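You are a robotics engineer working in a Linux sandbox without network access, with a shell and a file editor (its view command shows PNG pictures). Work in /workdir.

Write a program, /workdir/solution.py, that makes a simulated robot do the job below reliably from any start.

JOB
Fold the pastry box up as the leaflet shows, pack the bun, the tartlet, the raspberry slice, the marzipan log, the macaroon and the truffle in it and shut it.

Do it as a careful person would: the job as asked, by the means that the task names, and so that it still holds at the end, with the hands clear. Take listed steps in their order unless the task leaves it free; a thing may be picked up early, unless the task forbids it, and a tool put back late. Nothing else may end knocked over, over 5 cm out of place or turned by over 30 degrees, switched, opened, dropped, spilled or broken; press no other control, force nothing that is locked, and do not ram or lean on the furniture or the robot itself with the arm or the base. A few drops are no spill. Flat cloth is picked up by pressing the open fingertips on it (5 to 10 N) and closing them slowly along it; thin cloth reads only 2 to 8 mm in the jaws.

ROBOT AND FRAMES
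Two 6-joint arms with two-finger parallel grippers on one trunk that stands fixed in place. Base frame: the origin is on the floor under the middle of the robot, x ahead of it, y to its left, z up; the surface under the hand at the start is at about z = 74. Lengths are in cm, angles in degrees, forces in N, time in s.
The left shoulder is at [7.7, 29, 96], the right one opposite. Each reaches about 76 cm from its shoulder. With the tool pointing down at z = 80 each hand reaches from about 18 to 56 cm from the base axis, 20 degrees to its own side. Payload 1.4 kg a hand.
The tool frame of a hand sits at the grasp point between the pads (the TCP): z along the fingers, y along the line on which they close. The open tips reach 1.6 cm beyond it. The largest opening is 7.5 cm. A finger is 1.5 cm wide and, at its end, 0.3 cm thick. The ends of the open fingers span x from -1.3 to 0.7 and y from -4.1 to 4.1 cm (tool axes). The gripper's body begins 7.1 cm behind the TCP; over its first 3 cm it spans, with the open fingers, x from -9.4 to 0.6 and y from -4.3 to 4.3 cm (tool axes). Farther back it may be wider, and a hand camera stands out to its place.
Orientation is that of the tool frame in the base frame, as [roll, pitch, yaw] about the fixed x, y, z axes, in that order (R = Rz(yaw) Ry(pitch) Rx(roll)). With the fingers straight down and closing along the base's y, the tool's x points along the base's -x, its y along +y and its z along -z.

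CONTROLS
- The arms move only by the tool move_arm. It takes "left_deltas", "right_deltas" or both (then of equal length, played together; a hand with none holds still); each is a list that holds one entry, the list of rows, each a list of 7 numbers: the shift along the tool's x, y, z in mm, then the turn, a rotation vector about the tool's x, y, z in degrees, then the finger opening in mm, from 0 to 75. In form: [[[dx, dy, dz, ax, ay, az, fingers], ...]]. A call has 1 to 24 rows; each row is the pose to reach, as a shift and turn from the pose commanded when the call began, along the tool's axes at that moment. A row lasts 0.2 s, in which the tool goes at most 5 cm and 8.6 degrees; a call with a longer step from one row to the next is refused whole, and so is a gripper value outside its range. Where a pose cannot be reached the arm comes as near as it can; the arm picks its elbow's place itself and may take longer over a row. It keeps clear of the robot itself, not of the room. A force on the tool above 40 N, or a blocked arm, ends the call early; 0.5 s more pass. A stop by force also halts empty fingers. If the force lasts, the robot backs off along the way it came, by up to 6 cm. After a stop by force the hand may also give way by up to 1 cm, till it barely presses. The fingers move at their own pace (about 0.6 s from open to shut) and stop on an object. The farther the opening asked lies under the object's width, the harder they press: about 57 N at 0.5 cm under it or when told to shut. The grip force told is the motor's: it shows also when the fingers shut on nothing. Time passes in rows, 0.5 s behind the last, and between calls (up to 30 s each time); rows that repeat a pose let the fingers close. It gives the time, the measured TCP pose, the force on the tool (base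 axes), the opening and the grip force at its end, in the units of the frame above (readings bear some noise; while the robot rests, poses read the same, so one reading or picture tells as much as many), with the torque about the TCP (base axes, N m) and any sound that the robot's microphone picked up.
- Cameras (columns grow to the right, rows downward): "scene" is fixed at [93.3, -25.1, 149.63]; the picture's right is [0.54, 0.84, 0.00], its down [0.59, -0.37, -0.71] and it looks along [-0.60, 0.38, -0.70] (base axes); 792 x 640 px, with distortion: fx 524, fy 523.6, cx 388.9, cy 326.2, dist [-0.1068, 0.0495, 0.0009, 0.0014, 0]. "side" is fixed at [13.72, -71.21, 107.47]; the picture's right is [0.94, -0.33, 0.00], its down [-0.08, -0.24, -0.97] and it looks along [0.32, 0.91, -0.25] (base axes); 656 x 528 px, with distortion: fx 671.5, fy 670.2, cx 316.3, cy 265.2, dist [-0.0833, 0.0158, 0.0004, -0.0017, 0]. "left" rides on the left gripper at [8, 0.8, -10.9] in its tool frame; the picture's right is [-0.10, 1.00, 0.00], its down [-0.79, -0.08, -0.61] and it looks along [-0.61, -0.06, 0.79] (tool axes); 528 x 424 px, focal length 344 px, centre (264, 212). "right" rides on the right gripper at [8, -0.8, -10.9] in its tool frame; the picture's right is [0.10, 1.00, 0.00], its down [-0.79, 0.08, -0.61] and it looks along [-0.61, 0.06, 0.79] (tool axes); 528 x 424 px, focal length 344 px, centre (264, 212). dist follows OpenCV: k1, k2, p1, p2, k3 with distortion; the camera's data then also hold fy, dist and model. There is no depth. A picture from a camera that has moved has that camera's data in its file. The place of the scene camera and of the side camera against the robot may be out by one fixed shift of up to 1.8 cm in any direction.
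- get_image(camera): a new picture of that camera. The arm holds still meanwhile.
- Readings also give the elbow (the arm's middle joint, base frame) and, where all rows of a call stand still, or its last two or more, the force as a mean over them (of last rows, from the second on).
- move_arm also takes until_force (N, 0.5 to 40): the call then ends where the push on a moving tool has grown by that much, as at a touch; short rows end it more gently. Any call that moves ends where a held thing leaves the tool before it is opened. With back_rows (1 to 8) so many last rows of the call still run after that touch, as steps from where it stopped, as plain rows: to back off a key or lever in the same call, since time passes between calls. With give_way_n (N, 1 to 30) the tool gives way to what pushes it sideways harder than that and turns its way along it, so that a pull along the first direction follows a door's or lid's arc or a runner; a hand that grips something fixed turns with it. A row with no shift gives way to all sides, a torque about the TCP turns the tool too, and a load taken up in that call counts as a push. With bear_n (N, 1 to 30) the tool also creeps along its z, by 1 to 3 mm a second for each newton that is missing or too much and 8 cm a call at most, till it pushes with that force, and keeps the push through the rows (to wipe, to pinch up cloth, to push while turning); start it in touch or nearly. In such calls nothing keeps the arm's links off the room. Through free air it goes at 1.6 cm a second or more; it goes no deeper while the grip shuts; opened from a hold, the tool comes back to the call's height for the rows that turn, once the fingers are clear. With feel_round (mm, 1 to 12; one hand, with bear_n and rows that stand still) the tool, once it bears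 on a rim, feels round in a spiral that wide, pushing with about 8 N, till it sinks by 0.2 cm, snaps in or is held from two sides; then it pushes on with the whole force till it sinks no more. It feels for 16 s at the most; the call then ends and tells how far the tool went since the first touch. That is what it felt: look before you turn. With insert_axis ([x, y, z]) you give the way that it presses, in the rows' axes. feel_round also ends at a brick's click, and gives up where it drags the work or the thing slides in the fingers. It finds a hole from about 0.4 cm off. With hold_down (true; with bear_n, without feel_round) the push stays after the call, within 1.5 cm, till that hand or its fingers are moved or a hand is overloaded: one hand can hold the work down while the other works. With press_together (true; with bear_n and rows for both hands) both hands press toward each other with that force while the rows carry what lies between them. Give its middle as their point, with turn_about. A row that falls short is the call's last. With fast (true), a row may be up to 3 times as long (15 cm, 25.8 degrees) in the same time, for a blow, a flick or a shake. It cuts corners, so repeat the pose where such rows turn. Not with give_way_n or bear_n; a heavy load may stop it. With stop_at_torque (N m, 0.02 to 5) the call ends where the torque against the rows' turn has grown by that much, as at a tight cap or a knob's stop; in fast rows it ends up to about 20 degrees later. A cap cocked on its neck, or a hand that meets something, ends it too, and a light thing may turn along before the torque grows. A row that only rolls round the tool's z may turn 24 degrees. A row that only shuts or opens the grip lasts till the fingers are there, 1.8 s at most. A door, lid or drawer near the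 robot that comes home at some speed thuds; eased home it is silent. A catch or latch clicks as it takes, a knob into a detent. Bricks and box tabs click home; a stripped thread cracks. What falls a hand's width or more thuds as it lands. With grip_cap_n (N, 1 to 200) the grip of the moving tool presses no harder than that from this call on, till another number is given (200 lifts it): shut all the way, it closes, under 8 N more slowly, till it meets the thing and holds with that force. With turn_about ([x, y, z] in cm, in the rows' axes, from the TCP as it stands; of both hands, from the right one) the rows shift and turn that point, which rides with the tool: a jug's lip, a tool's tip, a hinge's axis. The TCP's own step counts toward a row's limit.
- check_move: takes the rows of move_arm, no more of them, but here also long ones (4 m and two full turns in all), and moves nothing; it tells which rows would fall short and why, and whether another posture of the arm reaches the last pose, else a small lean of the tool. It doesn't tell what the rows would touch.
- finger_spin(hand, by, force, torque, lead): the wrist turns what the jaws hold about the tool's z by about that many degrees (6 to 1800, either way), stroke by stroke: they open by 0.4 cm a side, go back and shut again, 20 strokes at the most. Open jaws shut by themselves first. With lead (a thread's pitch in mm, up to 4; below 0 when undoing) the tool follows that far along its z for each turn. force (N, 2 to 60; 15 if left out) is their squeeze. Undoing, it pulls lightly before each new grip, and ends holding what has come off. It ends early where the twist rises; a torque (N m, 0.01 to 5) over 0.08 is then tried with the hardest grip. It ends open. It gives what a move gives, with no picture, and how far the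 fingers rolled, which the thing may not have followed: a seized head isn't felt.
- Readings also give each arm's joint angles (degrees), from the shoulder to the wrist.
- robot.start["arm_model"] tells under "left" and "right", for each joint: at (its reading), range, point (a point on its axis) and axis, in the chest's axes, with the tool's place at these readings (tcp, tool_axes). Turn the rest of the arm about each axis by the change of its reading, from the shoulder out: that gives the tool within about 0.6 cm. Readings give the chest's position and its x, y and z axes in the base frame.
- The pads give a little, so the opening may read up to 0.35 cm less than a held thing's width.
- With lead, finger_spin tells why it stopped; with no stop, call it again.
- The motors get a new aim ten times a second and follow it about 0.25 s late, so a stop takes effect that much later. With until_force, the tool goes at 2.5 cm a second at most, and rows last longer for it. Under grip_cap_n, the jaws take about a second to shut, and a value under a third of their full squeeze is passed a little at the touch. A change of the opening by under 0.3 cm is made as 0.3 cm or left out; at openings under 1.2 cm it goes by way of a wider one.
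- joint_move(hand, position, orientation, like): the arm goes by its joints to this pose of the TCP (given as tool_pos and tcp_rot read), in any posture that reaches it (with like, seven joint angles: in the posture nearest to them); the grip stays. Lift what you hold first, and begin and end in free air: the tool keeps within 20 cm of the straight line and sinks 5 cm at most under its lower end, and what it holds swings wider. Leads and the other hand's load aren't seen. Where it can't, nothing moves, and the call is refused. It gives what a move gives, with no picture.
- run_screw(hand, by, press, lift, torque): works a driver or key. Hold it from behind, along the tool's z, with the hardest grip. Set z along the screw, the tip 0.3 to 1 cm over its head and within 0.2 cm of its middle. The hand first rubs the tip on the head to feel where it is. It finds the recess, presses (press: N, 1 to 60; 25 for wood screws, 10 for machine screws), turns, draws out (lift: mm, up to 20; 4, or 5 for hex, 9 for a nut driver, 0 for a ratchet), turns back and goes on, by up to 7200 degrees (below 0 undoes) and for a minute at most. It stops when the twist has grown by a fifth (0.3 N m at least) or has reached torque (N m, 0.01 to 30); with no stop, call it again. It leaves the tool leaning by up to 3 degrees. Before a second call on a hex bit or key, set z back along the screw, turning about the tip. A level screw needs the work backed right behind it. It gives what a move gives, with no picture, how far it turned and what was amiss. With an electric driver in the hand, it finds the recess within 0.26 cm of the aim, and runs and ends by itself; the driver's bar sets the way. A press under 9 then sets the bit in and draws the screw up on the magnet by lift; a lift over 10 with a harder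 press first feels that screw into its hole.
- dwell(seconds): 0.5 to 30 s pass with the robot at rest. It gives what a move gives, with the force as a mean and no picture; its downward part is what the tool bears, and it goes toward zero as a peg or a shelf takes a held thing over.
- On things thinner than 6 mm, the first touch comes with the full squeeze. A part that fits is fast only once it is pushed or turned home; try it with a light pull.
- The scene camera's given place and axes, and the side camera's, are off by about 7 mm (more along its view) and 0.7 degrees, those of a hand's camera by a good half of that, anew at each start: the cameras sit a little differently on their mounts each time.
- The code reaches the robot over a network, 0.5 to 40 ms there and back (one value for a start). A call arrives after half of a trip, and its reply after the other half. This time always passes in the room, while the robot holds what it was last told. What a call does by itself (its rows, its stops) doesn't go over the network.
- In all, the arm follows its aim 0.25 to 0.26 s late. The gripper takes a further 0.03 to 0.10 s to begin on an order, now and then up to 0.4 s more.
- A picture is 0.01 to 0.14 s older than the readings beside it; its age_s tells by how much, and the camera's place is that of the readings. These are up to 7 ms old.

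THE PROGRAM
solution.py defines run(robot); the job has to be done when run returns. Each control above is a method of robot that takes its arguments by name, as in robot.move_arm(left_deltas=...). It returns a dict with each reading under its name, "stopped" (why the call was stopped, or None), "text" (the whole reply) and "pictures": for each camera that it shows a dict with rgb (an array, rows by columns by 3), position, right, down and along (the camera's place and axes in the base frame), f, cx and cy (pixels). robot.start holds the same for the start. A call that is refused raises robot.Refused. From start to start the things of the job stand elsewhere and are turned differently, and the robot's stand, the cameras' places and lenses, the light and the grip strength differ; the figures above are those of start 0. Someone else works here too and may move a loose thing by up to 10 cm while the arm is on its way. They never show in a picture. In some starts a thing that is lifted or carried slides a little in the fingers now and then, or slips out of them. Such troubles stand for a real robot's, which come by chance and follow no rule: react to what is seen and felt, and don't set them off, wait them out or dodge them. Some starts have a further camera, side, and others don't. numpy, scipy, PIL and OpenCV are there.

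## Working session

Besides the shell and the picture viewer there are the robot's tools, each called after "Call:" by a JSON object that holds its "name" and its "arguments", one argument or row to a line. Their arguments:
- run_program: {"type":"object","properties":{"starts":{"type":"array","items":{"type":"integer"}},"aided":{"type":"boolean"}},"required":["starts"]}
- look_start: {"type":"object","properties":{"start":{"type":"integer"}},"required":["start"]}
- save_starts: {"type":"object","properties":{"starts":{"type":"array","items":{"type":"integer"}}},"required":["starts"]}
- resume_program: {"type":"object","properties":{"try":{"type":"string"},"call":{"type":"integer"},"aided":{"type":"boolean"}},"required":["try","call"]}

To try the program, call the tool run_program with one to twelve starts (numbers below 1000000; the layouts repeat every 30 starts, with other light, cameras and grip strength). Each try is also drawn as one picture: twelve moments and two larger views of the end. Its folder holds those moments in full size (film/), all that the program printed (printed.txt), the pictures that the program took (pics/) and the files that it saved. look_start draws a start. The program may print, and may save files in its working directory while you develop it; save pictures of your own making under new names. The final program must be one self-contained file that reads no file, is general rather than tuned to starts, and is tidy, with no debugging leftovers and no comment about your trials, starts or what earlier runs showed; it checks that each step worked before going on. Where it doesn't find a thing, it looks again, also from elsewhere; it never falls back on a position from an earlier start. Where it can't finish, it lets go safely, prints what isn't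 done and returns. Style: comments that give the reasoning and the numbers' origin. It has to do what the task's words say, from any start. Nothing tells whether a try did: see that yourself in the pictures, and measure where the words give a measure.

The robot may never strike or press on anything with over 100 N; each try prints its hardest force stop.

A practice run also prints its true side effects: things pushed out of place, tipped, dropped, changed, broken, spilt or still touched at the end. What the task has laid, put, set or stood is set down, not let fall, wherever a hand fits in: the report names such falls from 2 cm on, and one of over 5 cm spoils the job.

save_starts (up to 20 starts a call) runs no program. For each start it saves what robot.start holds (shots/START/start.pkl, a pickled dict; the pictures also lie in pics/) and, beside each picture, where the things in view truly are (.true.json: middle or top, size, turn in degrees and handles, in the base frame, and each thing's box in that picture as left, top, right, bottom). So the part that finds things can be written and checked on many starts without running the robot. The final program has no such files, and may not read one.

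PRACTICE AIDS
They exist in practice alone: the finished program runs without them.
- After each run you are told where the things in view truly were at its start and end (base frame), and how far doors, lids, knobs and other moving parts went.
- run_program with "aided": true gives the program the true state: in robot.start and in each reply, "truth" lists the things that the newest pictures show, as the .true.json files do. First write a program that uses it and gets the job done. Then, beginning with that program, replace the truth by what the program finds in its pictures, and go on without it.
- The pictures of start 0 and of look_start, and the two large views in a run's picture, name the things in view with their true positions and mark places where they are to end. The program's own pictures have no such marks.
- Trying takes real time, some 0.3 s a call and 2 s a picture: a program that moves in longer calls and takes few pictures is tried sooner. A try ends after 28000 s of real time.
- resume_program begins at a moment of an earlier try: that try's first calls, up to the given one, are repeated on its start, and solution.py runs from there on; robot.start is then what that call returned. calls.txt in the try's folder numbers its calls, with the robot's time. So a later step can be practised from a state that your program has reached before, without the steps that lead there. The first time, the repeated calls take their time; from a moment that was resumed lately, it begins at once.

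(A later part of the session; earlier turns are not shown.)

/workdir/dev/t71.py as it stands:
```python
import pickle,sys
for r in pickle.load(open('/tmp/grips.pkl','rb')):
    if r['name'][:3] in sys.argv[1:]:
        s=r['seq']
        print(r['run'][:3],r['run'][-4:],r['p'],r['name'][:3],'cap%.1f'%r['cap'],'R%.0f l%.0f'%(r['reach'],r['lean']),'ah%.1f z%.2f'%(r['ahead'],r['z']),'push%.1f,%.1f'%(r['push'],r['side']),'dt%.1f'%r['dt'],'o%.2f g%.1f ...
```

Call:
{"name": "resume_program", "arguments": {
  "try": "101_start3006",
  "call": 560,
  "aided": true
}}

```text
start 3006: the program ran to its end; ended at 1804 s after 196 calls; force stops 0; side effects: none; picture: runs/111_start3006/film.png
truly, at the start (base frame, cm): pastry box middle [38.5, 13.4, 74.1], turned -102.0 degrees; bun middle [57.1, -29.4, 75.8], turned 174.0 degrees; pastry box inside top [38.6, 13.4, 74.3], turned -102.0 degrees; tartlet middle [47.6, -28.4, 75.6], turned 174.0 degrees; raspberry slice middle [58.0, -20.9, 75.7], turned 174.0 degrees; marzipan log middle [48.4, -20.0, 75.9], turned 174.0 degrees; macaroon middle [58.8, -12.4, 75.9], turned 174.0 degrees; truffle middle [49.2, -11.5, 75.9], turned 174.0 degrees; pastry box right front ear middle [25.6, 4.3, 74.1], turned to -0.0 degrees (shut 90.0, open 0.0); pastry box front wall middle [28.1, 15.5, 74.1], turned to -0.0 degrees (shut 90.0, open 0.0); pastry box wall top middle [25.4, 16.1, 74.1], turned to -0.0 degrees (shut 90.0, open 0.0); pastry box right side middle [36.1, 2.1, 74.1], turned to 0.0 degrees (shut 90.0, open 0.0); pastry box inner wall middle [22.8, 16.6, 74.1], turned to 0.0 degrees (shut 90.0, open 0.0); pastry box right back ear middle [46.4, 0.0, 74.1], turned to 0.0 degrees (shut 90.0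, open 0.0); pastry box left front ear middle [30.3, 26.9, 74.1], turned to -0.0 degrees (shut 90.0, open 0.0); pastry box back wall middle [48.8, 11.3, 74.1], turned to -0.0 degrees (shut 90.0, open 0.0)
truly, at the end (base frame, cm): pastry box middle [34.7, 16.7, 74.1], turned 0.0 degrees; bun middle [30.3, 19.6, 75.3], turned -96.0 degrees; tartlet middle [30.5, 13.7, 75.1], turned -97.0 degrees; raspberry slice middle [35.5, 13.8, 75.2], turned -93.0 degrees; marzipan log middle [35.4, 20.5, 75.4], turned -103.0 degrees; macaroon middle [39.8, 19.0, 75.4], turned -120.0 degrees; truffle middle [39.7, 13.4, 75.4], turned -120.0 degrees; pastry box left lid wing middle [25.9, 17.1, 77.0], turned to 87.8 degrees (shut 90.0, open 0.0); pastry box left side middle [25.5, 16.7, 76.6], turned to 89.5 degrees (shut 90.0, open 0.0); pastry box left back ear middle [28.2, 24.5, 76.6], turned to 89.5 degrees (shut 90.0, open 0.0); pastry box lid middle [34.7, 17.4, 78.8], turned to 93.4 degrees (shut 90.0, open 0.0); pastry box back wall middle [34.7, 24.9, 76.6], turned to 87.4 degrees (shut 90.0, open 0.0); pastry box wall top middle [34.7, 8.8, 79.0], turned to 81.3 degrees (shut 90.0, open 0.0); pastry box lid flap middle [34.7, 9.6, 76.7], turned to 86.3 degrees (shut 90.0, open 0.0); pastry box inner wall middle [34.7, 9.2, 76.7], turned to 97.8 degrees (shut 90.0, open 0.0); pastry box front wall middle [34.7, 8.5, 76.6], turned to 89.5 degrees (shut 90.0, open 0.0)
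truly, parts that move: pastry box right front ear turns from 90 (shut) to 0 (open) degrees: -0 at the start, -0 to -0 on the way, -0 at the end; pastry box front wall turns from 90 (shut) to 0 (open) degrees: -0 at the start, -0 to 89.5 on the way, 89.5 at the end; pastry box wall top turns from 90 (shut) to 0 (open) degrees: -0 at the start, -0 to 81.3 on the way, 81.3 at the end; pastry box right side turns from 90 (shut) to 0 (open) degrees: 0 at the start, 0 to 91 on the way, 90 at the end; pastry box inner wall turns from 90 (shut) to 0 (open) degrees: 0 at the start, 0 to 97.9 on the way, 97.8 at the end; pastry box right back ear turns from 90 (shut) to 0 (open) degrees: 0 at the start, 0 to 90 on the way, 89.4 at the end; pastry box left front ear turns from 90 (shut) to 0 (open) degrees: -0 at the start, -0 to 89.6 on the way, 89.6 at the end; pastry box back wall turns from 90 (shut) to 0 (open) degrees: -0 at the start, -0 to 90.6 on the way, 87.4 at the end
```

Call:
{"name": "resume_program", "arguments": {
  "try": "101_start3012",
  "call": 718,
  "aided": true
}}

```text
start 3012: the program ran to its end; ended at 2155 s after 181 calls; force stops 0; side effects: none; picture: runs/112_start3012/film.png
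truly, at the start (base frame, cm): pastry box middle [40.7, 25.4, 74.1], turned -108.0 degrees; bun middle [37.6, -19.6, 75.8], turned 166.0 degrees; pastry box inside top [40.8, 25.3, 74.3], turned -108.0 degrees; tartlet middle [28.3, -17.3, 75.6], turned 166.0 degrees; raspberry slice middle [39.7, -11.4, 75.7], turned 166.0 degrees; marzipan log middle [30.4, -9.0, 75.9], turned 166.0 degrees; macaroon middle [41.8, -3.2, 75.9], turned 166.0 degrees; truffle middle [32.5, -0.8, 75.9], turned 166.0 degrees; pastry board middle [35.0, -10.2, 74.4], turned 166.0 degrees; pastry box right front ear middle [26.9, 17.6, 74.1], turned to -0.0 degrees (shut 90.0, open 0.0); pastry box right side middle [37.2, 14.3, 74.1], turned to 0.0 degrees (shut 90.0, open 0.0); pastry box front wall middle [30.6, 28.6, 74.1], turned to -0.0 degrees (shut 90.0, open 0.0); pastry box wall top middle [28.0, 29.4, 74.1], turned to -0.0 degrees (shut 90.0, open 0.0); pastry box right back ear middle [47.2, 11.2, 74.1], turned to 0.0 degrees (shut 90.0, open 0.0); pastry box inner wall middle [25.4, 30.2, 74.1], turned to 0.0 degrees (shut 90.0, open 0.0); pastry box back wall middle [50.8, 22.1, 74.1], turned to -0.0 degrees (shut 90.0, open 0.0)
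truly, at the end (base frame, cm): pastry box middle [36.5, 15.6, 74.1], turned -1.0 degrees; bun middle [32.5, 19.1, 75.3], turned -126.0 degrees; tartlet middle [32.4, 12.8, 75.1], turned -167.0 degrees; raspberry slice middle [37.4, 12.8, 75.2], turned -94.0 degrees; marzipan log middle [37.5, 19.3, 75.4], turned -103.0 degrees; macaroon middle [41.5, 17.4, 75.4], turned -151.0 degrees; truffle middle [41.6, 12.2, 75.4], turned -156.0 degrees; pastry box left back ear middle [30.2, 23.6, 76.6], turned to 89.5 degrees (shut 90.0, open 0.0); pastry box back wall middle [36.7, 23.9, 76.6], turned to 87.4 degrees (shut 90.0, open 0.0); pastry box lid middle [36.5, 16.4, 78.8], turned to 93.4 degrees (shut 90.0, open 0.0); pastry box left lid wing middle [27.8, 16.3, 77.0], turned to 90.8 degrees (shut 90.0, open 0.0); pastry box left side middle [27.3, 15.9, 76.6], turned to 89.7 degrees (shut 90.0, open 0.0); pastry box right back ear middle [43.1, 23.3, 76.6], turned to 89.4 degrees (shut 90.0, open 0.0); pastry box right lid wing middle [45.1, 15.9, 77.0], turned to 91.9 degrees (shut 90.0, open 0.0); pastry box wall top middle [36.3, 7.8, 79.0], turned to 81.2 degrees (shut 90.0, open 0.0); pastry box right side middle [45.7, 15.4, 76.6], turned to 89.5 degrees (shut 90.0, open 0.0)
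truly, parts that move: pastry box right front ear turns from 90 (shut) to 0 (open) degrees: -0 at the start, -0 to -0 on the way, -0 at the end; pastry box right side turns from 90 (shut) to 0 (open) degrees: 0 at the start, 0 to 90.2 on the way, 89.5 at the end; pastry box front wall turns from 90 (shut) to 0 (open) degrees: -0 at the start, -0 to 89.5 on the way, 89.5 at the end; pastry box wall top turns from 90 (shut) to 0 (open) degrees: -0 at the start, -0 to 81.2 on the way, 81.2 at the end; pastry box right back ear turns from 90 (shut) to 0 (open) degrees: 0 at the start, 0 to 90 on the way, 89.4 at the end; pastry box inner wall turns from 90 (shut) to 0 (open) degrees: 0 at the start, 0 to 98.1 on the way, 97.9 at the end; pastry box back wall turns from 90 (shut) to 0 (open) degrees: -0 at the start, -0 to 90.6 on the way, 87.4 at the end; pastry box left lid wing turns from 90 (shut) to 0 (open) degrees: 90.8 at the start, 90.8 to 90.8 on the way, 90.8 at the end
```

Call:
{"name": "resume_program", "arguments": {
  "try": "099_start2014",
  "call": 706,
  "aided": true
}}

```text
start 2014: the program ran to its end; ended at 2100 s after 196 calls; force stops 0; side effects: none; picture: runs/113_start2014/film.png
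truly, at the start (base frame, cm): pastry box middle [43.9, 24.2, 74.1], turned -102.0 degrees; bun middle [55.9, 1.2, 75.8], turned -86.0 degrees; pastry box inside top [44.0, 24.2, 74.3], turned -102.0 degrees; tartlet middle [56.5, -8.4, 75.6], turned -86.0 degrees; raspberry slice middle [47.4, 0.7, 75.7], turned -86.0 degrees; marzipan log middle [48.1, -8.9, 75.9], turned -86.0 degrees; macaroon middle [39.0, 0.1, 75.9], turned -86.0 degrees; truffle middle [39.6, -9.5, 75.9], turned -86.0 degrees; pastry box right front ear middle [31.0, 15.1, 74.1], turned to -0.0 degrees (shut 90.0, open 0.0); pastry board middle [47.8, -4.1, 74.4], turned -86.0 degrees; pastry box wall top middle [30.9, 27.0, 74.1], turned to -0.0 degrees (shut 90.0, open 0.0); pastry box inner wall middle [28.2, 27.5, 74.1], turned to -0.0 degrees (shut 90.0, open 0.0); pastry box front wall middle [33.5, 26.4, 74.1], turned to -0.0 degrees (shut 90.0, open 0.0); pastry box right side middle [41.5, 12.9, 74.1], turned to 0.0 degrees (shut 90.0, open 0.0); pastry box left front ear middle [35.8, 37.7, 74.1], turned to -0.0 degrees (shut 90.0, open 0.0); pastry box right back ear middle [51.8, 10.7, 74.1], turned to 0.0 degrees (shut 90.0, open 0.0)
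truly, at the end (base frame, cm): pastry box middle [36.8, 15.5, 74.1], turned 3.0 degrees; bun middle [32.6, 18.8, 75.3], turned -34.0 degrees; tartlet middle [33.1, 12.3, 75.1], turned -23.0 degrees; raspberry slice middle [38.2, 12.5, 75.2], turned -89.0 degrees; marzipan log middle [37.5, 19.2, 75.4], turned -97.0 degrees; macaroon middle [42.3, 17.6, 75.4], turned -56.0 degrees; truffle middle [42.4, 12.6, 75.4], turned -39.0 degrees; pastry box left back ear middle [29.9, 22.9, 76.5], turned to 89.7 degrees (shut 90.0, open 0.0); pastry box left lid wing middle [28.0, 15.4, 77.1], turned to 89.4 degrees (shut 90.0, open 0.0); pastry box back wall middle [36.3, 23.7, 76.6], turned to 87.4 degrees (shut 90.0, open 0.0); pastry box left side middle [27.6, 15.0, 76.6], turned to 90.1 degrees (shut 90.0, open 0.0); pastry box lid middle [36.7, 16.2, 78.9], turned to 92.7 degrees (shut 90.0, open 0.0); pastry box wall top middle [37.2, 7.6, 79.0], turned to 81.1 degrees (shut 90.0, open 0.0); pastry box lid flap middle [37.2, 8.5, 76.9], turned to 86.9 degrees (shut 90.0, open 0.0); pastry box inner wall middle [37.2, 8.0, 76.7], turned to 98.0 degrees (shut 90.0, open 0.0); pastry box front wall middle [37.2, 7.3, 76.6], turned to 89.5 degrees (shut 90.0, open 0.0)
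truly, parts that move: pastry box right front ear turns from 90 (shut) to 0 (open) degrees: -0 at the start, -0 to 89.6 on the way, 89.6 at the end; pastry box wall top turns from 90 (shut) to 0 (open) degrees: -0 at the start, -0 to 81.1 on the way, 81.1 at the end; pastry box inner wall turns from 90 (shut) to 0 (open) degrees: -0 at the start, -0 to 98 on the way, 98 at the end; pastry box front wall turns from 90 (shut) to 0 (open) degrees: -0 at the start, -0 to 89.5 on the way, 89.5 at the end; pastry box right side turns from 90 (shut) to 0 (open) degrees: 0 at the start, 0 to 89.5 on the way, 89.5 at the end; pastry box left front ear turns from 90 (shut) to 0 (open) degrees: -0 at the start, -0 to -0 on the way, -0 at the end; pastry box right back ear turns from 90 (shut) to 0 (open) degrees: 0 at the start, 0 to 90 on the way, 89.5 at the end; pastry box left lid wing turns from 90 (shut) to 0 (open) degrees: 89.5 at the start, 89.4 to 89.5 on the way, 89.4 at the end
```

```bash
cd /workdir; for r in runs/11[0-3]*; do echo $r; grep -h '>> P\|Trouble\|!!' $r/out.txt | cut -c4-70 | tr '\n' ';'; echo; done; python dev/t70.py 110 111 112 113; python dev/t71.py bun tar ras mar mac tru | cut -c1-130 | sort -k4,4
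```

```text
runs/110_start3017
P 669 bun e-0.7,-0.7;P touch -0.74;P pick e-0.8,-0.5 z-0.7 o4.5;P 690 bun in ;P 692 tar e-0.8,-0.6;P touch -0.66;P pick e-0.9,-0.4 z-0.7 o4.8;P 712 tar in ;P 714 ras e-0.4,-0.7;P touch -0.62;P pick  z-0.6 o2.6;P 735 ras in ;P 737 mar e-0.5,-0.7;P touch -0.52;P pick  z-0.5 o2.5;P 757 mar in ;P 759 mac ;P touch -0.66;P pick  z-0.7 o3.6;P 778 mac in ;P 780 tru ;P touch -0.58;P pick  z-0.6 o3.1;P 799 tru in ;
runs/111_start3006
P 564 bun e-0.8,-0.4;P touch -0.75;P pick e-1.0,-0.3 z-0.8 o4.4;P 588 bun in ;P 597 tar e-0.8,-0.3;P touch -0.80;P pick e-1.0,-0.2 z-0.8 o4.8;P 620 tar in ;P 623 ras e-1.1,-0.7;P touch -0.71;P pick e-1.0,-0.2 z-0.7 o2.8;P 645 ras in ;P 647 mar ;Trouble in pick_up the marzipan log seems to have been moved;P 655 mar e-0.8,-0.7;P touch -0.82;P pick e-1.2,-0.1 z-0.8 o2.5;P 677 mar in ;P 679 mac e-0.8,-0.6;P touch -0.73;P pick e-1.0,-0.6 z-0.7 o3.6;P 699 mac in ;P 701 tru ;P touch -0.79;P pick e-0.7,-0.3 z-0.8 o3.1;P 721 tru in ;
runs/112_start3012
P 732 bun e-1.0,-0.9;P touch -0.15;P pick e-1.1,-0.5 o4.5;P 752 bun in ;P 754 tar e-1.1,-0.6;P touch -0.14;P pick e-0.9,-0.6 o4.8;P 772 tar in ;P 774 ras e-0.9,-0.3;P touch -0.08;P pick e-0.9,-0.5 o2.9;P 794 ras in ;P 796 mar e-0.6,-0.7;Trouble in pick_up the marzipan log seems to have been moved;P 804 mar e-1.1,-0.6;P touch -0.07;P pick e-0.9,-0.2 o2.5;P 824 mar in ;P 826 mac e-0.1,-0.7;P touch -0.08;P pick  o3.6;P 845 mac in ;P 847 tru ;P touch -0.01;P pick  o3.2;P 866 tru in ;
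runs/113_start2014
P 720 bun e-0.9,-1.0;P touch -0.66;P pick e-0.9,-1.1 z-0.7 o4.5;P 741 bun in ;P 743 tar e-1.5,-1.1;P touch -0.75;P pick e-1.4,-1.1 z-0.8 o4.8;P 765 tar in ;P 767 ras ;P touch -0.51;P pick e-0.3,-0.7 z-0.5 o2.7;P 787 ras in ;P 789 mar e-0.6,-0.7;P touch -0.69;P pick e-0.8,-0.9 z-0.7 o2.5;P 810 mar in ;P 812 mac ;P touch -0.41;P pick e-0.7,-0.1 z-0.4 o3.6;P 831 mac in ;P 833 tru e-0.8,-0.5;P touch -0.59;P pick e-1.2,-0.4 z-0.6 o3.2;P 853 tru in ;Trouble in approach the box seems to have been moved;Trouble in shut_lid the box seems to have been moved;
110 3017 680 bun cap3.5 R37 l22 ah0.4 z-0.41 push-0.1,-0.2 dt2.3 o4.47 g7.7 | 4.35/2.4 t2 4.35/2.5 t2 F42
111 3006 577 bun cap3.5 R49 l22 ah-1.7 z-0.35 push0.0,0.0 dt2.4 o4.37 g3.1 | 4.06/4.4 t2 4.06/4.5 t2 F41
112 3012 741 bun cap3.5 R32 l22 ah-1.4 z0.21 push-0.0,-0.1 dt2.3 o4.50 g10.0 | 4.37/2.7 t1 4.37/2.6 t1 F46
113 2014 732 bun cap3.5 R56 l34 ah-2.6 z-0.15 push0.0,-0.3 dt2.3 o4.51 g4.3 | 4.28/2.5 t2 4.28/3.1 t2 F42
110 3017 770 mac cap2.0 R48 l34 ah0.7 z-0.23 push-0.0,-0.1 dt2.3 o3.58 g4.3 | 3.58/4.5 t2 3.57/4.5 t1 F42
111 3006 690 mac cap2.0 R54 l34 ah-1.5 z-0.31 push-0.0,-0.1 dt2.3 o3.59 g3.8 | 3.59/3.7 t2 3.59/3.8 t2 F41
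112 3012 836 mac cap2.0 R44 l34 ah-0.5 z0.39 push-0.1,-0.2 dt2.3 o3.56 g4.8 | 3.56/5.2 t1 3.56/5.0 t1 F46
113 2014 823 mac cap2.0 R43 l34 ah-1.7 z0.01 push-0.0,-0.1 dt2.4 o3.58 g5.2 | 3.58/4.5 t1 3.58/5.2 t0 F42
110 3017 747 mar cap2.0 R36 l26 ah0.5 z-0.16 push-0.0,-0.3 dt2.3 o2.53 g2.5 | 2.53/2.3 t7 2.53/2.4 t1 F42
111 3006 667 mar cap2.0 R46 l30 ah-1.6 z-0.38 push0.1,-0.3 dt2.3 o2.46 g5.9 | 2.46/5.6 t3 2.46/6.0 t4 F41
112 3012 814 mar cap2.0 R25 l2 ah-1.2 z0.26 push-0.1,-0.1 dt3.0 o2.48 g5.8 | 2.48/6.6 t16 2.48/6.3 t25 F46
113 2014 801 mar cap2.0 R45 l26 ah-2.0 z-0.19 push-0.0,-0.1 dt2.3 o2.46 g5.7 | 2.46/5.7 t1 2.46/5.7 t1 F42
110 3017 726 ras cap2.0 R42 l22 ah0.6 z-0.30 push0.0,-0.1 dt2.8 o2.64 g5.0 | 2.66/4.8 t5 2.66/5.3 t2 F42
111 3006 635 ras cap2.0 R51 l22 ah-1.7 z-0.45 push0.0,-0.2 dt2.3 o2.77 g4.3 | 2.73/4.1 t1 2.73/3.2 t1 F41
112 3012 784 ras cap2.0 R38 l22 ah-0.8 z0.37 push-0.0,0.1 dt2.1 o2.88 g7.5 | 2.70/4.3 t5 2.70/4.1 t1 F46
113 2014 778 ras cap2.0 R50 l22 ah-1.8 z-0.13 push0.0,0.0 dt2.4 o2.72 g4.9 | 2.69/4.5 t0 2.69/4.1 t0 F42
110 3017 703 tar cap2.0 R29 l22 ah0.5 z-0.37 push-0.0,-0.2 dt2.1 o4.84 g2.7 | 4.84/2.6 t2 4.84/2.8 t2 F42
111 3006 609 tar cap2.0 R40 l22 ah-1.6 z-0.44 push-0.0,-0.1 dt2.3 o4.84 g2.6 | 4.84/2.4 t2 4.84/2.3 t2 F41
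112 3012 762 tar cap2.0 R25 l22 ah-0.8 z0.18 push0.0,-0.1 dt2.3 o4.84 g2.5 | 4.84/2.6 t1 4.84/2.1 t1 F46
113 2014 755 tar cap2.0 R52 l22 ah-2.9 z-0.44 push0.0,0.0 dt2.4 o4.82 g1.4 | 4.82/1.9 t2 4.82/1.4 t1 F42
110 3017 790 tru cap2.0 R43 l34 ah1.0 z-0.13 push0.0,-0.1 dt2.3 o3.08 g5.3 | 3.09/5.4 t1 3.09/4.5 t1 F42
111 3006 712 tru cap2.0 R46 l34 ah-1.1 z-0.38 push-0.1,-0.2 dt2.3 o3.08 g5.3 | 3.08/5.0 t1 3.08/5.1 t1 F41
112 3012 857 tru cap2.0 R39 l34 ah-0.3 z0.42 push-0.0,-0.1 dt2.1 o3.16 g2.8 | 3.16/2.6 t1 3.16/3.0 t1 F46
113 2014 844 tru cap2.0 R37 l34 ah-2.2 z-0.14 push-0.1,-0.2 dt2.3 o3.16 g3.0 | 3.16/2.8 t2 3.16/2.7 t2 F42
```

```bash
cd /workdir; cat src/*.py > solution.py; cp solution.py /tmp/sol_v3.py; python -c "import solution"; wc solution.py
```

```text
  2393  16858 126233 solution.py
```

Call:
{"name": "run_program", "arguments": {
  "starts": [4010,4011,4012,4013,4014,4015,4016,4017,4018,4019,4020,4021]
}}

```text
start 4010: the program ran to its end; ended at 2525 s after 1060 calls; force stops 0; side effects: none; picture: runs/114_start4010/film.png
truly, at the start (base frame, cm): pastry box middle [42.0, 15.9, 74.1], turned -92.0 degrees; bun middle [47.0, -9.7, 75.8], turned -35.0 degrees; pastry box inside top [42.2, 15.8, 74.3], turned -92.0 degrees; tartlet middle [54.8, -15.2, 75.6], turned -35.0 degrees; raspberry slice middle [42.1, -16.6, 75.7], turned -35.0 degrees; marzipan log middle [50.0, -22.1, 75.9], turned -35.0 degrees; macaroon middle [37.2, -23.6, 75.9], turned -35.0 degrees; truffle middle [45.1, -29.1, 75.9], turned -35.0 degrees; pastry box right front ear middle [30.9, 4.7, 74.1], turned to -0.0 degrees (shut 90.0, open 0.0); pastry board middle [46.0, -19.4, 74.4], turned -35.0 degrees; pastry box inner wall middle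 [26.0, 16.4, 74.1], turned to 0.0 degrees (shut 90.0, open 0.0); pastry box wall top middle [28.7, 16.3, 74.1], turned to -0.0 degrees (shut 90.0, open 0.0); pastry box front wall middle [31.4, 16.2, 74.1], turned to -0.0 degrees (shut 90.0, open 0.0); pastry box right side middle [41.6, 4.3, 74.1], turned to 0.0 degrees (shut 90.0, open 0.0); pastry box left front ear middle [31.7, 27.8, 74.1], turned to -0.0 degrees (shut 90.0, open 0.0); pastry box left side middle [42.4, 27.4, 74.1], turned to 0.0 degrees (shut 90.0, open 0.0)
truly, at the end (base frame, cm): pastry box middle [36.5, 16.8, 74.1], turned -1.0 degrees; bun middle [32.7, 18.9, 75.3], turned 26.0 degrees; pastry box inside top [36.5, 16.9, 74.3], turned -1.0 degrees; tartlet middle [32.4, 13.4, 75.1], turned 33.0 degrees; raspberry slice middle [37.6, 13.3, 75.2], turned 87.0 degrees; marzipan log middle [37.4, 19.7, 75.4], turned 79.0 degrees; macaroon middle [41.6, 18.2, 75.4], turned 42.0 degrees; truffle middle [41.8, 12.9, 75.4], turned 52.0 degrees; pastry box left back ear middle [30.1, 24.7, 76.6], turned to 89.4 degrees (shut 90.0, open 0.0); pastry box back wall middle [36.6, 25.0, 76.6], turned to 87.4 degrees (shut 90.0, open 0.0); pastry box right back ear middle [43.1, 24.5, 76.6], turned to 89.4 degrees (shut 90.0, open 0.0); pastry box left lid wing middle [27.8, 17.3, 77.1], turned to 89.1 degrees (shut 90.0, open 0.0); pastry box lid middle [36.5, 17.5, 78.9], turned to 92.7 degrees (shut 90.0, open 0.0); pastry box left side middle [27.3, 16.9, 76.6], turned to 89.5 degrees (shut 90.0, open 0.0); pastry board middle [46.1, -19.4, 74.4], turned -35.0 degrees; pastry box leaflet middle [62.5, 52.8, 87.3], turned -93.0 degrees
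truly, parts that move: pastry box right front ear turns from 90 (shut) to 0 (open) degrees: -0 at the start, -5 to 149.7 on the way, 89.6 at the end; pastry box inner wall turns from 90 (shut) to 0 (open) degrees: 0 at the start, -3.3 to 108.7 on the way, 97.6 at the end; pastry box wall top turns from 90 (shut) to 0 (open) degrees: -0 at the start, -0.2 to 107.1 on the way, 81.4 at the end; pastry box front wall turns from 90 (shut) to 0 (open) degrees: -0 at the start, -2.1 to 90.7 on the way, 89.5 at the end; pastry box right side turns from 90 (shut) to 0 (open) degrees: 0 at the start, 0 to 138 on the way, 89.5 at the end; pastry box left front ear turns from 90 (shut) to 0 (open) degrees: -0 at the start, -5.9 to 148.5 on the way, 89.6 at the end; pastry box left side turns from 90 (shut) to 0 (open) degrees: 0 at the start, 0 to 138.6 on the way, 89.5 at the end; pastry box right back ear turns from 90 (shut) to 0 (open) degrees: 0 at the start, -5.2 to 151.8 on the way, 89.4 at the end
The box is folded, packed and shut.

start 4011: the program ran to its end; ended at 1955 s after 815 calls; force stops 1, the hardest at 40 N; side effects: none; picture: runs/114_start4011/film.png
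truly, at the start (base frame, cm): pastry box middle [30.0, 27.5, 74.1], turned -27.0 degrees; bun middle [35.4, -11.1, 75.8], turned 99.0 degrees; pastry box inside top [30.0, 27.7, 74.3], turned -27.0 degrees; tartlet middle [33.8, -1.6, 75.6], turned 99.0 degrees; raspberry slice middle [43.8, -9.8, 75.7], turned 99.0 degrees; marzipan log middle [42.2, -0.3, 75.9], turned 99.0 degrees; macaroon middle [52.2, -8.4, 75.9], turned 99.0 degrees; truffle middle [50.6, 1.1, 75.9], turned 99.0 degrees; pastry box front wall middle [25.2, 18.1, 74.1], turned to -0.0 degrees (shut 90.0, open 0.0); pastry box right side middle [40.3, 22.3, 74.1], turned to 0.0 degrees (shut 90.0, open 0.0); pastry box right front ear middle [35.5, 12.7, 74.1], turned to -0.0 degrees (shut 90.0, open 0.0); pastry box wall top middle [24.0, 15.6, 74.1], turned to -0.0 degrees (shut 90.0, open 0.0); pastry box inner wall middle [22.8, 13.2, 74.1], turned to -0.0 degrees (shut 90.0, open 0.0); pastry box back wall middle [34.7, 37.0, 74.1], turned to -0.0 degrees (shut 90.0, open 0.0); pastry box right back ear middle [45.0, 31.7, 74.1], turned to 0.0 degrees (shut 90.0, open 0.0); pastry box left side middle [19.6, 32.7, 74.1], turned to 0.0 degrees (shut 90.0, open 0.0)
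truly, at the end (base frame, cm): pastry box middle [36.1, 15.4, 74.1], turned 1.0 degrees; bun middle [32.1, 18.3, 75.3], turned 154.0 degrees; pastry box inside top [36.1, 15.6, 74.3], turned 1.0 degrees; tartlet middle [32.1, 12.2, 75.1], turned 139.0 degrees; raspberry slice middle [37.1, 12.5, 75.2], turned 90.0 degrees; marzipan log middle [36.9, 18.9, 75.4], turned 80.0 degrees; macaroon middle [41.1, 17.1, 75.4], turned 153.0 degrees; truffle middle [41.5, 11.8, 75.4], turned 146.0 degrees; pastry box left back ear middle [29.5, 23.2, 76.6], turned to 89.4 degrees (shut 90.0, open 0.0); pastry box back wall middle [36.0, 23.7, 76.6], turned to 87.4 degrees (shut 90.0, open 0.0); pastry box right back ear middle [42.5, 23.3, 76.6], turned to 89.4 degrees (shut 90.0, open 0.0); pastry box left lid wing middle [27.4, 15.8, 77.1], turned to 90.7 degrees (shut 90.0, open 0.0); pastry box left side middle [26.9, 15.3, 76.6], turned to 89.5 degrees (shut 90.0, open 0.0); pastry box lid middle [36.1, 16.1, 78.9], turned to 92.8 degrees (shut 90.0, open 0.0); pastry box right lid wing middle [44.8, 15.9, 77.1], turned to 90.1 degrees (shut 90.0, open 0.0); pastry box right side middle [45.3, 15.5, 76.6], turned to 89.5 degrees (shut 90.0, open 0.0)
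truly, parts that move: pastry box front wall turns from 90 (shut) to 0 (open) degrees: -0 at the start, -1.6 to 91 on the way, 89.5 at the end; pastry box right side turns from 90 (shut) to 0 (open) degrees: 0 at the start, 0 to 138.9 on the way, 89.5 at the end; pastry box right front ear turns from 90 (shut) to 0 (open) degrees: -0 at the start, -9.1 to 149.3 on the way, 89.6 at the end; pastry box wall top turns from 90 (shut) to 0 (open) degrees: -0 at the start, -0.2 to 107.3 on the way, 81.2 at the end; pastry box inner wall turns from 90 (shut) to 0 (open) degrees: -0 at the start, -3.2 to 109.7 on the way, 97.8 at the end; pastry box back wall turns from 90 (shut) to 0 (open) degrees: -0 at the start, -0.2 to 90.5 on the way, 87.4 at the end; pastry box right back ear turns from 90 (shut) to 0 (open) degrees: 0 at the start, -9.1 to 152.9 on the way, 89.4 at the end; pastry box left side turns from 90 (shut) to 0 (open) degrees: 0 at the start, 0 to 139.3 on the way, 89.5 at the end
The box is folded, packed and shut.

start 4012: the program ran to its end; ended at 2181 s after 908 calls; force stops 1, the hardest at 40 N; side effects: none; picture: runs/114_start4012/film.png
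truly, at the start (base frame, cm): pastry box middle [40.8, 15.5, 74.1], turned -17.0 degrees; bun middle [51.7, -13.5, 75.8], turned -70.0 degrees; pastry box inside top [40.9, 15.7, 74.3], turned -17.0 degrees; tartlet middle [54.9, -22.6, 75.6], turned -70.0 degrees; raspberry slice middle [43.7, -16.4, 75.7], turned -70.0 degrees; marzipan log middle [46.9, -25.4, 75.9], turned -70.0 degrees; macaroon middle [35.7, -19.3, 75.9], turned -70.0 degrees; truffle middle [38.9, -28.3, 75.9], turned -70.0 degrees; pastry box left front ear middle [26.7, 8.5, 74.1], turned to -0.0 degrees (shut 90.0, open 0.0); pastry box wall top middle [37.0, 2.8, 74.1], turned to -0.0 degrees (shut 90.0, open 0.0); pastry box front wall middle [37.8, 5.4, 74.1], turned to -0.0 degrees (shut 90.0, open 0.0); pastry box inner wall middle [36.3, 0.2, 74.1], turned to -0.0 degrees (shut 90.0, open 0.0); pastry box left side middle [29.8, 18.8, 74.1], turned to 0.0 degrees (shut 90.0, open 0.0); pastry board middle [45.3, -20.9, 74.4], turned -70.0 degrees; pastry box right front ear middle [48.8, 1.9, 74.1], turned to -0.0 degrees (shut 90.0, open 0.0); pastry box left back ear middle [32.8, 28.9, 74.1], turned to 0.0 degrees (shut 90.0, open 0.0)
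truly, at the end (base frame, cm): pastry box middle [35.6, 15.3, 74.1], turned -3.0 degrees; bun middle [31.9, 18.6, 75.3], turned -5.0 degrees; pastry box inside top [35.6, 15.5, 74.3], turned -3.0 degrees; tartlet middle [31.5, 12.6, 75.1], turned 5.0 degrees; raspberry slice middle [36.3, 11.9, 75.2], turned 84.0 degrees; marzipan log middle [36.8, 18.6, 75.4], turned 76.0 degrees; macaroon middle [40.7, 17.0, 75.4], turned -9.0 degrees; truffle middle [40.6, 11.8, 75.4], turned 15.0 degrees; pastry box left back ear middle [29.6, 23.6, 76.6], turned to 89.4 degrees (shut 90.0, open 0.0); pastry box back wall middle [36.1, 23.6, 76.6], turned to 87.4 degrees (shut 90.0, open 0.0); pastry box right back ear middle [42.5, 22.8, 76.6], turned to 89.4 degrees (shut 90.0, open 0.0); pastry box left lid wing middle [26.9, 16.3, 77.0], turned to 88.2 degrees (shut 90.0, open 0.0); pastry box left side middle [26.5, 15.9, 76.6], turned to 89.5 degrees (shut 90.0, open 0.0); pastry box lid middle [35.7, 16.0, 78.9], turned to 93.1 degrees (shut 90.0, open 0.0); pastry board middle [45.4, -20.9, 74.4], turned -70.0 degrees; pastry box right lid wing middle [44.4, 15.2, 77.0], turned to 88.5 degrees (shut 90.0, open 0.0)
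truly, parts that move: pastry box left front ear turns from 90 (shut) to 0 (open) degrees: -0 at the start, -2.4 to 147.9 on the way, 89.6 at the end; pastry box wall top turns from 90 (shut) to 0 (open) degrees: -0 at the start, -0.3 to 107.3 on the way, 81.1 at the end; pastry box front wall turns from 90 (shut) to 0 (open) degrees: -0 at the start, -1.4 to 90.8 on the way, 89.5 at the end; pastry box inner wall turns from 90 (shut) to 0 (open) degrees: -0 at the start, -3.2 to 109.7 on the way, 97.9 at the end; pastry box left side turns from 90 (shut) to 0 (open) degrees: 0 at the start, 0 to 136.2 on the way, 89.5 at the end; pastry box right front ear turns from 90 (shut) to 0 (open) degrees: -0 at the start, -6.7 to 150 on the way, 89.6 at the end; pastry box left back ear turns from 90 (shut) to 0 (open) degrees: 0 at the start, -2.5 to 152.4 on the way, 89.4 at the end; pastry box right side turns from 90 (shut) to 0 (open) degrees: 0 at the start, 0 to 139.2 on the way, 89.8 at the end
The box is folded, packed and shut.

start 4013: the program ran to its end; ended at 2371 s after 986 calls; force stops 2, the hardest at 40 N; side effects: none; picture: runs/114_start4013/film.png
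truly, at the start (base frame, cm): pastry box middle [40.3, 18.9, 74.1], turned -96.0 degrees; bun middle [40.7, -2.6, 75.8], turned -78.0 degrees; pastry box inside top [40.4, 18.9, 74.3], turned -96.0 degrees; tartlet middle [42.7, -11.9, 75.6], turned -78.0 degrees; raspberry slice middle [32.4, -4.3, 75.7], turned -78.0 degrees; marzipan log middle [34.4, -13.7, 75.9], turned -78.0 degrees; macaroon middle [24.1, -6.1, 75.9], turned -78.0 degrees; truffle middle [26.1, -15.4, 75.9], turned -78.0 degrees; pastry box right front ear middle [28.4, 8.6, 74.1], turned to -0.0 degrees (shut 90.0, open 0.0); pastry box right side middle [39.1, 7.4, 74.1], turned to 0.0 degrees (shut 90.0, open 0.0); pastry box wall top middle [27.0, 20.3, 74.1], turned to -0.0 degrees (shut 90.0, open 0.0); pastry box front wall middle [29.7, 20.1, 74.1], turned to -0.0 degrees (shut 90.0, open 0.0); pastry box inner wall middle [24.3, 20.6, 74.1], turned to 0.0 degrees (shut 90.0, open 0.0); pastry board middle [33.4, -9.0, 74.4], turned -78.0 degrees; pastry box right back ear middle [49.5, 6.4, 74.1], turned to 0.0 degrees (shut 90.0, open 0.0); pastry box left front ear middle [30.8, 31.6, 74.1], turned to -0.0 degrees (shut 90.0, open 0.0)
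truly, at the end (base frame, cm): pastry box middle [34.3, 15.8, 74.1], turned 1.0 degrees; bun middle [30.1, 18.3, 75.3], turned -28.0 degrees; pastry box inside top [34.3, 16.0, 74.3], turned 1.0 degrees; tartlet middle [30.6, 12.4, 75.1], turned -11.0 degrees; raspberry slice middle [35.4, 12.6, 75.2], turned -91.0 degrees; marzipan log middle [35.1, 19.8, 75.4], turned -100.0 degrees; macaroon middle [39.3, 17.8, 75.4], turned -32.0 degrees; truffle middle [39.7, 12.6, 75.4], turned -59.0 degrees; pastry box left back ear middle [27.6, 23.5, 76.6], turned to 89.6 degrees (shut 90.0, open 0.0); pastry box back wall middle [34.1, 24.1, 76.6], turned to 87.4 degrees (shut 90.0, open 0.0); pastry box right back ear middle [40.6, 23.8, 76.6], turned to 89.4 degrees (shut 90.0, open 0.0); pastry box left lid wing middle [25.6, 16.0, 77.1], turned to 89.8 degrees (shut 90.0, open 0.0); pastry box lid middle [34.3, 16.5, 79.0], turned to 92.3 degrees (shut 90.0, open 0.0); pastry box left side middle [25.1, 15.6, 76.6], turned to 89.5 degrees (shut 90.0, open 0.0); pastry box right lid wing middle [42.9, 16.4, 77.1], turned to 92.6 degrees (shut 90.0, open 0.0); pastry box right side middle [43.4, 16.0, 76.6], turned to 89.5 degrees (shut 90.0, open 0.0)
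truly, parts that move: pastry box right front ear turns from 90 (shut) to 0 (open) degrees: -0 at the start, -4 to 149.4 on the way, 89.6 at the end; pastry box right side turns from 90 (shut) to 0 (open) degrees: 0 at the start, 0 to 137.4 on the way, 89.5 at the end; pastry box wall top turns from 90 (shut) to 0 (open) degrees: -0 at the start, -0.3 to 106.7 on the way, 81.2 at the end; pastry box front wall turns from 90 (shut) to 0 (open) degrees: -0 at the start, -3.6 to 90.7 on the way, 89.5 at the end; pastry box inner wall turns from 90 (shut) to 0 (open) degrees: 0 at the start, -3.7 to 109.1 on the way, 97.9 at the end; pastry box right back ear turns from 90 (shut) to 0 (open) degrees: 0 at the start, -4.2 to 152.1 on the way, 89.4 at the end; pastry box left front ear turns from 90 (shut) to 0 (open) degrees: -0 at the start, -2.3 to 148.8 on the way, 89.6 at the end; pastry box left side turns from 90 (shut) to 0 (open) degrees: 0 at the start, 0 to 136.2 on the way, 89.5 at the end
The box is folded, packed and shut.

start 4014: the program ran to its end; ended at 2053 s after 844 calls; force stops 1, the hardest at 40 N; side effects: none; picture: runs/114_start4014/film.png
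truly, at the start (base frame, cm): pastry box middle [41.5, 37.7, 74.1], turned 38.0 degrees; bun middle [46.5, -11.1, 75.8], turned 127.0 degrees; pastry box inside top [41.4, 37.8, 74.3], turned 38.0 degrees; tartlet middle [40.7, -3.4, 75.6], turned 127.0 degrees; raspberry slice middle [53.3, -5.9, 75.7], turned 127.0 degrees; marzipan log middle [47.5, 1.7, 75.9], turned 127.0 degrees; macaroon middle [60.1, -0.8, 75.9], turned 127.0 degrees; truffle middle [54.3, 6.9, 75.9], turned 127.0 degrees; pastry box left front ear middle [39.0, 22.1, 74.1], turned to -0.0 degrees (shut 90.0, open 0.0); pastry box left side middle [32.4, 30.6, 74.1], turned to 0.0 degrees (shut 90.0, open 0.0); pastry box left back ear middle [25.9, 38.8, 74.1], turned to 0.0 degrees (shut 90.0, open 0.0); pastry box front wall middle [48.0, 29.4, 74.1], turned to -0.0 degrees (shut 90.0, open 0.0); pastry box wall top middle [49.7, 27.2, 74.1], turned to -0.0 degrees (shut 90.0, open 0.0); pastry box inner wall middle [51.4, 25.1, 74.1], turned to -0.0 degrees (shut 90.0, open 0.0); pastry board middle [50.4, -2.1, 74.4], turned 127.0 degrees; pastry box back wall middle [34.9, 46.0, 74.1], turned to -0.0 degrees (shut 90.0, open 0.0)
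truly, at the end (base frame, cm): pastry box middle [34.9, 17.3, 74.1], turned 3.0 degrees; bun middle [30.4, 20.2, 75.3], turned -170.0 degrees; pastry box inside top [34.9, 17.5, 74.3], turned 3.0 degrees; tartlet middle [31.0, 14.0, 75.1], turned 179.0 degrees; raspberry slice middle [36.0, 14.2, 75.2], turned -88.0 degrees; marzipan log middle [35.5, 20.9, 75.4], turned 83.0 degrees; macaroon middle [40.2, 19.8, 75.4], turned 179.0 degrees; truffle middle [40.4, 14.2, 75.4], turned 174.0 degrees; pastry box left back ear middle [28.0, 24.8, 76.5], turned to 89.6 degrees (shut 90.0, open 0.0); pastry box back wall middle [34.4, 25.6, 76.6], turned to 87.4 degrees (shut 90.0, open 0.0); pastry box right back ear middle [40.9, 25.5, 76.6], turned to 89.4 degrees (shut 90.0, open 0.0); pastry box left lid wing middle [26.1, 17.3, 77.1], turned to 89.1 degrees (shut 90.0, open 0.0); pastry box lid middle [34.8, 18.1, 78.9], turned to 92.7 degrees (shut 90.0, open 0.0); pastry box left side middle [25.7, 16.8, 76.6], turned to 89.9 degrees (shut 90.0, open 0.0); pastry box right lid wing middle [43.5, 18.2, 77.1], turned to 92.3 degrees (shut 90.0, open 0.0); pastry box right side middle [44.0, 17.9, 76.6], turned to 89.5 degrees (shut 90.0, open 0.0)
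truly, parts that move: pastry box left front ear turns from 90 (shut) to 0 (open) degrees: -0 at the start, -4.2 to 147.8 on the way, 89.6 at the end; pastry box left side turns from 90 (shut) to 0 (open) degrees: 0 at the start, 0 to 137.5 on the way, 89.9 at the end; pastry box left back ear turns from 90 (shut) to 0 (open) degrees: 0 at the start, -4.3 to 152.6 on the way, 89.6 at the end; pastry box front wall turns from 90 (shut) to 0 (open) degrees: -0 at the start, -2.1 to 91.1 on the way, 89.5 at the end; pastry box wall top turns from 90 (shut) to 0 (open) degrees: -0 at the start, -0.2 to 107.5 on the way, 81.1 at the end; pastry box inner wall turns from 90 (shut) to 0 (open) degrees: -0 at the start, -3.7 to 108.9 on the way, 97.9 at the end; pastry box back wall turns from 90 (shut) to 0 (open) degrees: -0 at the start, -1.1 to 90.5 on the way, 87.4 at the end; pastry box right front ear turns from 90 (shut) to 0 (open) degrees: -0 at the start, -7.5 to 149.8 on the way, 89.6 at the end
The box is folded, packed and shut.

start 4015: the program ran to its end; ended at 1997 s after 841 calls; force stops 1, the hardest at 40 N; side effects: none; picture: runs/114_start4015/film.png
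truly, at the start (base frame, cm): pastry box middle [47.8, 22.2, 74.1], turned 19.0 degrees; bun middle [54.7, -27.2, 75.8], turned -159.0 degrees; pastry box inside top [47.7, 22.4, 74.3], turned 19.0 degrees; tartlet middle [45.7, -30.6, 75.6], turned -159.0 degrees; raspberry slice middle [51.7, -19.3, 75.7], turned -159.0 degrees; marzipan log middle [42.7, -22.7, 75.9], turned -159.0 degrees; macaroon middle [48.6, -11.3, 75.9], turned -159.0 degrees; truffle middle [39.7, -14.7, 75.9], turned -159.0 degrees; pastry board middle [47.2, -21.0, 74.4], turned -159.0 degrees; pastry box left side middle [36.8, 18.4, 74.1], turned to 0.0 degrees (shut 90.0, open 0.0); pastry box left front ear middle [40.4, 8.2, 74.1], turned to -0.0 degrees (shut 90.0, open 0.0); pastry box left back ear middle [33.4, 28.3, 74.1], turned to 0.0 degrees (shut 90.0, open 0.0); pastry box front wall middle [51.3, 12.2, 74.1], turned to -0.0 degrees (shut 90.0, open 0.0); pastry box wall top middle [52.2, 9.6, 74.1], turned to -0.0 degrees (shut 90.0, open 0.0); pastry box inner wall middle [53.0, 7.1, 74.1], turned to 0.0 degrees (shut 90.0, open 0.0); pastry box back wall middle [44.3, 32.2, 74.1], turned to -0.0 degrees (shut 90.0, open 0.0)
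truly, at the end (base frame, cm): pastry box middle [39.2, 13.8, 74.1], turned -10.0 degrees; bun middle [35.8, 17.5, 75.3], turned -90.0 degrees; pastry box inside top [39.3, 14.0, 74.3], turned -10.0 degrees; tartlet middle [34.8, 11.8, 75.1], turned -79.0 degrees; raspberry slice middle [39.8, 10.8, 75.2], turned -102.0 degrees; marzipan log middle [40.9, 17.5, 75.4], turned -110.0 degrees; macaroon middle [44.5, 14.8, 75.4], turned -113.0 degrees; truffle middle [43.9, 9.9, 75.4], turned -110.0 degrees; pastry box left back ear middle [34.3, 22.6, 76.5], turned to 89.6 degrees (shut 90.0, open 0.0); pastry box back wall middle [40.7, 21.9, 76.6], turned to 87.3 degrees (shut 90.0, open 0.0); pastry box left lid wing middle [30.7, 15.7, 77.1], turned to 88.8 degrees (shut 90.0, open 0.0); pastry box left side middle [30.3, 15.4, 76.6], turned to 90.5 degrees (shut 90.0, open 0.0); pastry box lid middle [39.4, 14.5, 79.0], turned to 92.3 degrees (shut 90.0, open 0.0); pastry board middle [47.2, -21.0, 74.4], turned -159.0 degrees; pastry box right back ear middle [47.0, 20.4, 76.6], turned to 89.4 degrees (shut 90.0, open 0.0)
truly, parts that move: pastry box left side turns from 90 (shut) to 0 (open) degrees: 0 at the start, 0 to 136.4 on the way, 90.5 at the end; pastry box left front ear turns from 90 (shut) to 0 (open) degrees: -0 at the start, -2.6 to 148.8 on the way, 89.6 at the end; pastry box left back ear turns from 90 (shut) to 0 (open) degrees: 0 at the start, -2.7 to 151.6 on the way, 89.6 at the end; pastry box front wall turns from 90 (shut) to 0 (open) degrees: -0 at the start, -1.8 to 90.8 on the way, 89.5 at the end; pastry box wall top turns from 90 (shut) to 0 (open) degrees: -0 at the start, -0.2 to 106.7 on the way, 81 at the end; pastry box inner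 wall turns from 90 (shut) to 0 (open) degrees: 0 at the start, -3.1 to 108.8 on the way, 98 at the end; pastry box back wall turns from 90 (shut) to 0 (open) degrees: -0 at the start, -0.8 to 90.5 on the way, 87.3 at the end; pastry box left lid wing turns from 90 (shut) to 0 (open) degrees: 0 at the start, 0 to 149.8 on the way, 88.8 at the end
The box is folded, packed and shut.

start 4016: the program ran to its end; ended at 2118 s after 873 calls; force stops 1, the hardest at 40 N; side effects: none; picture: runs/114_start4016/film.png
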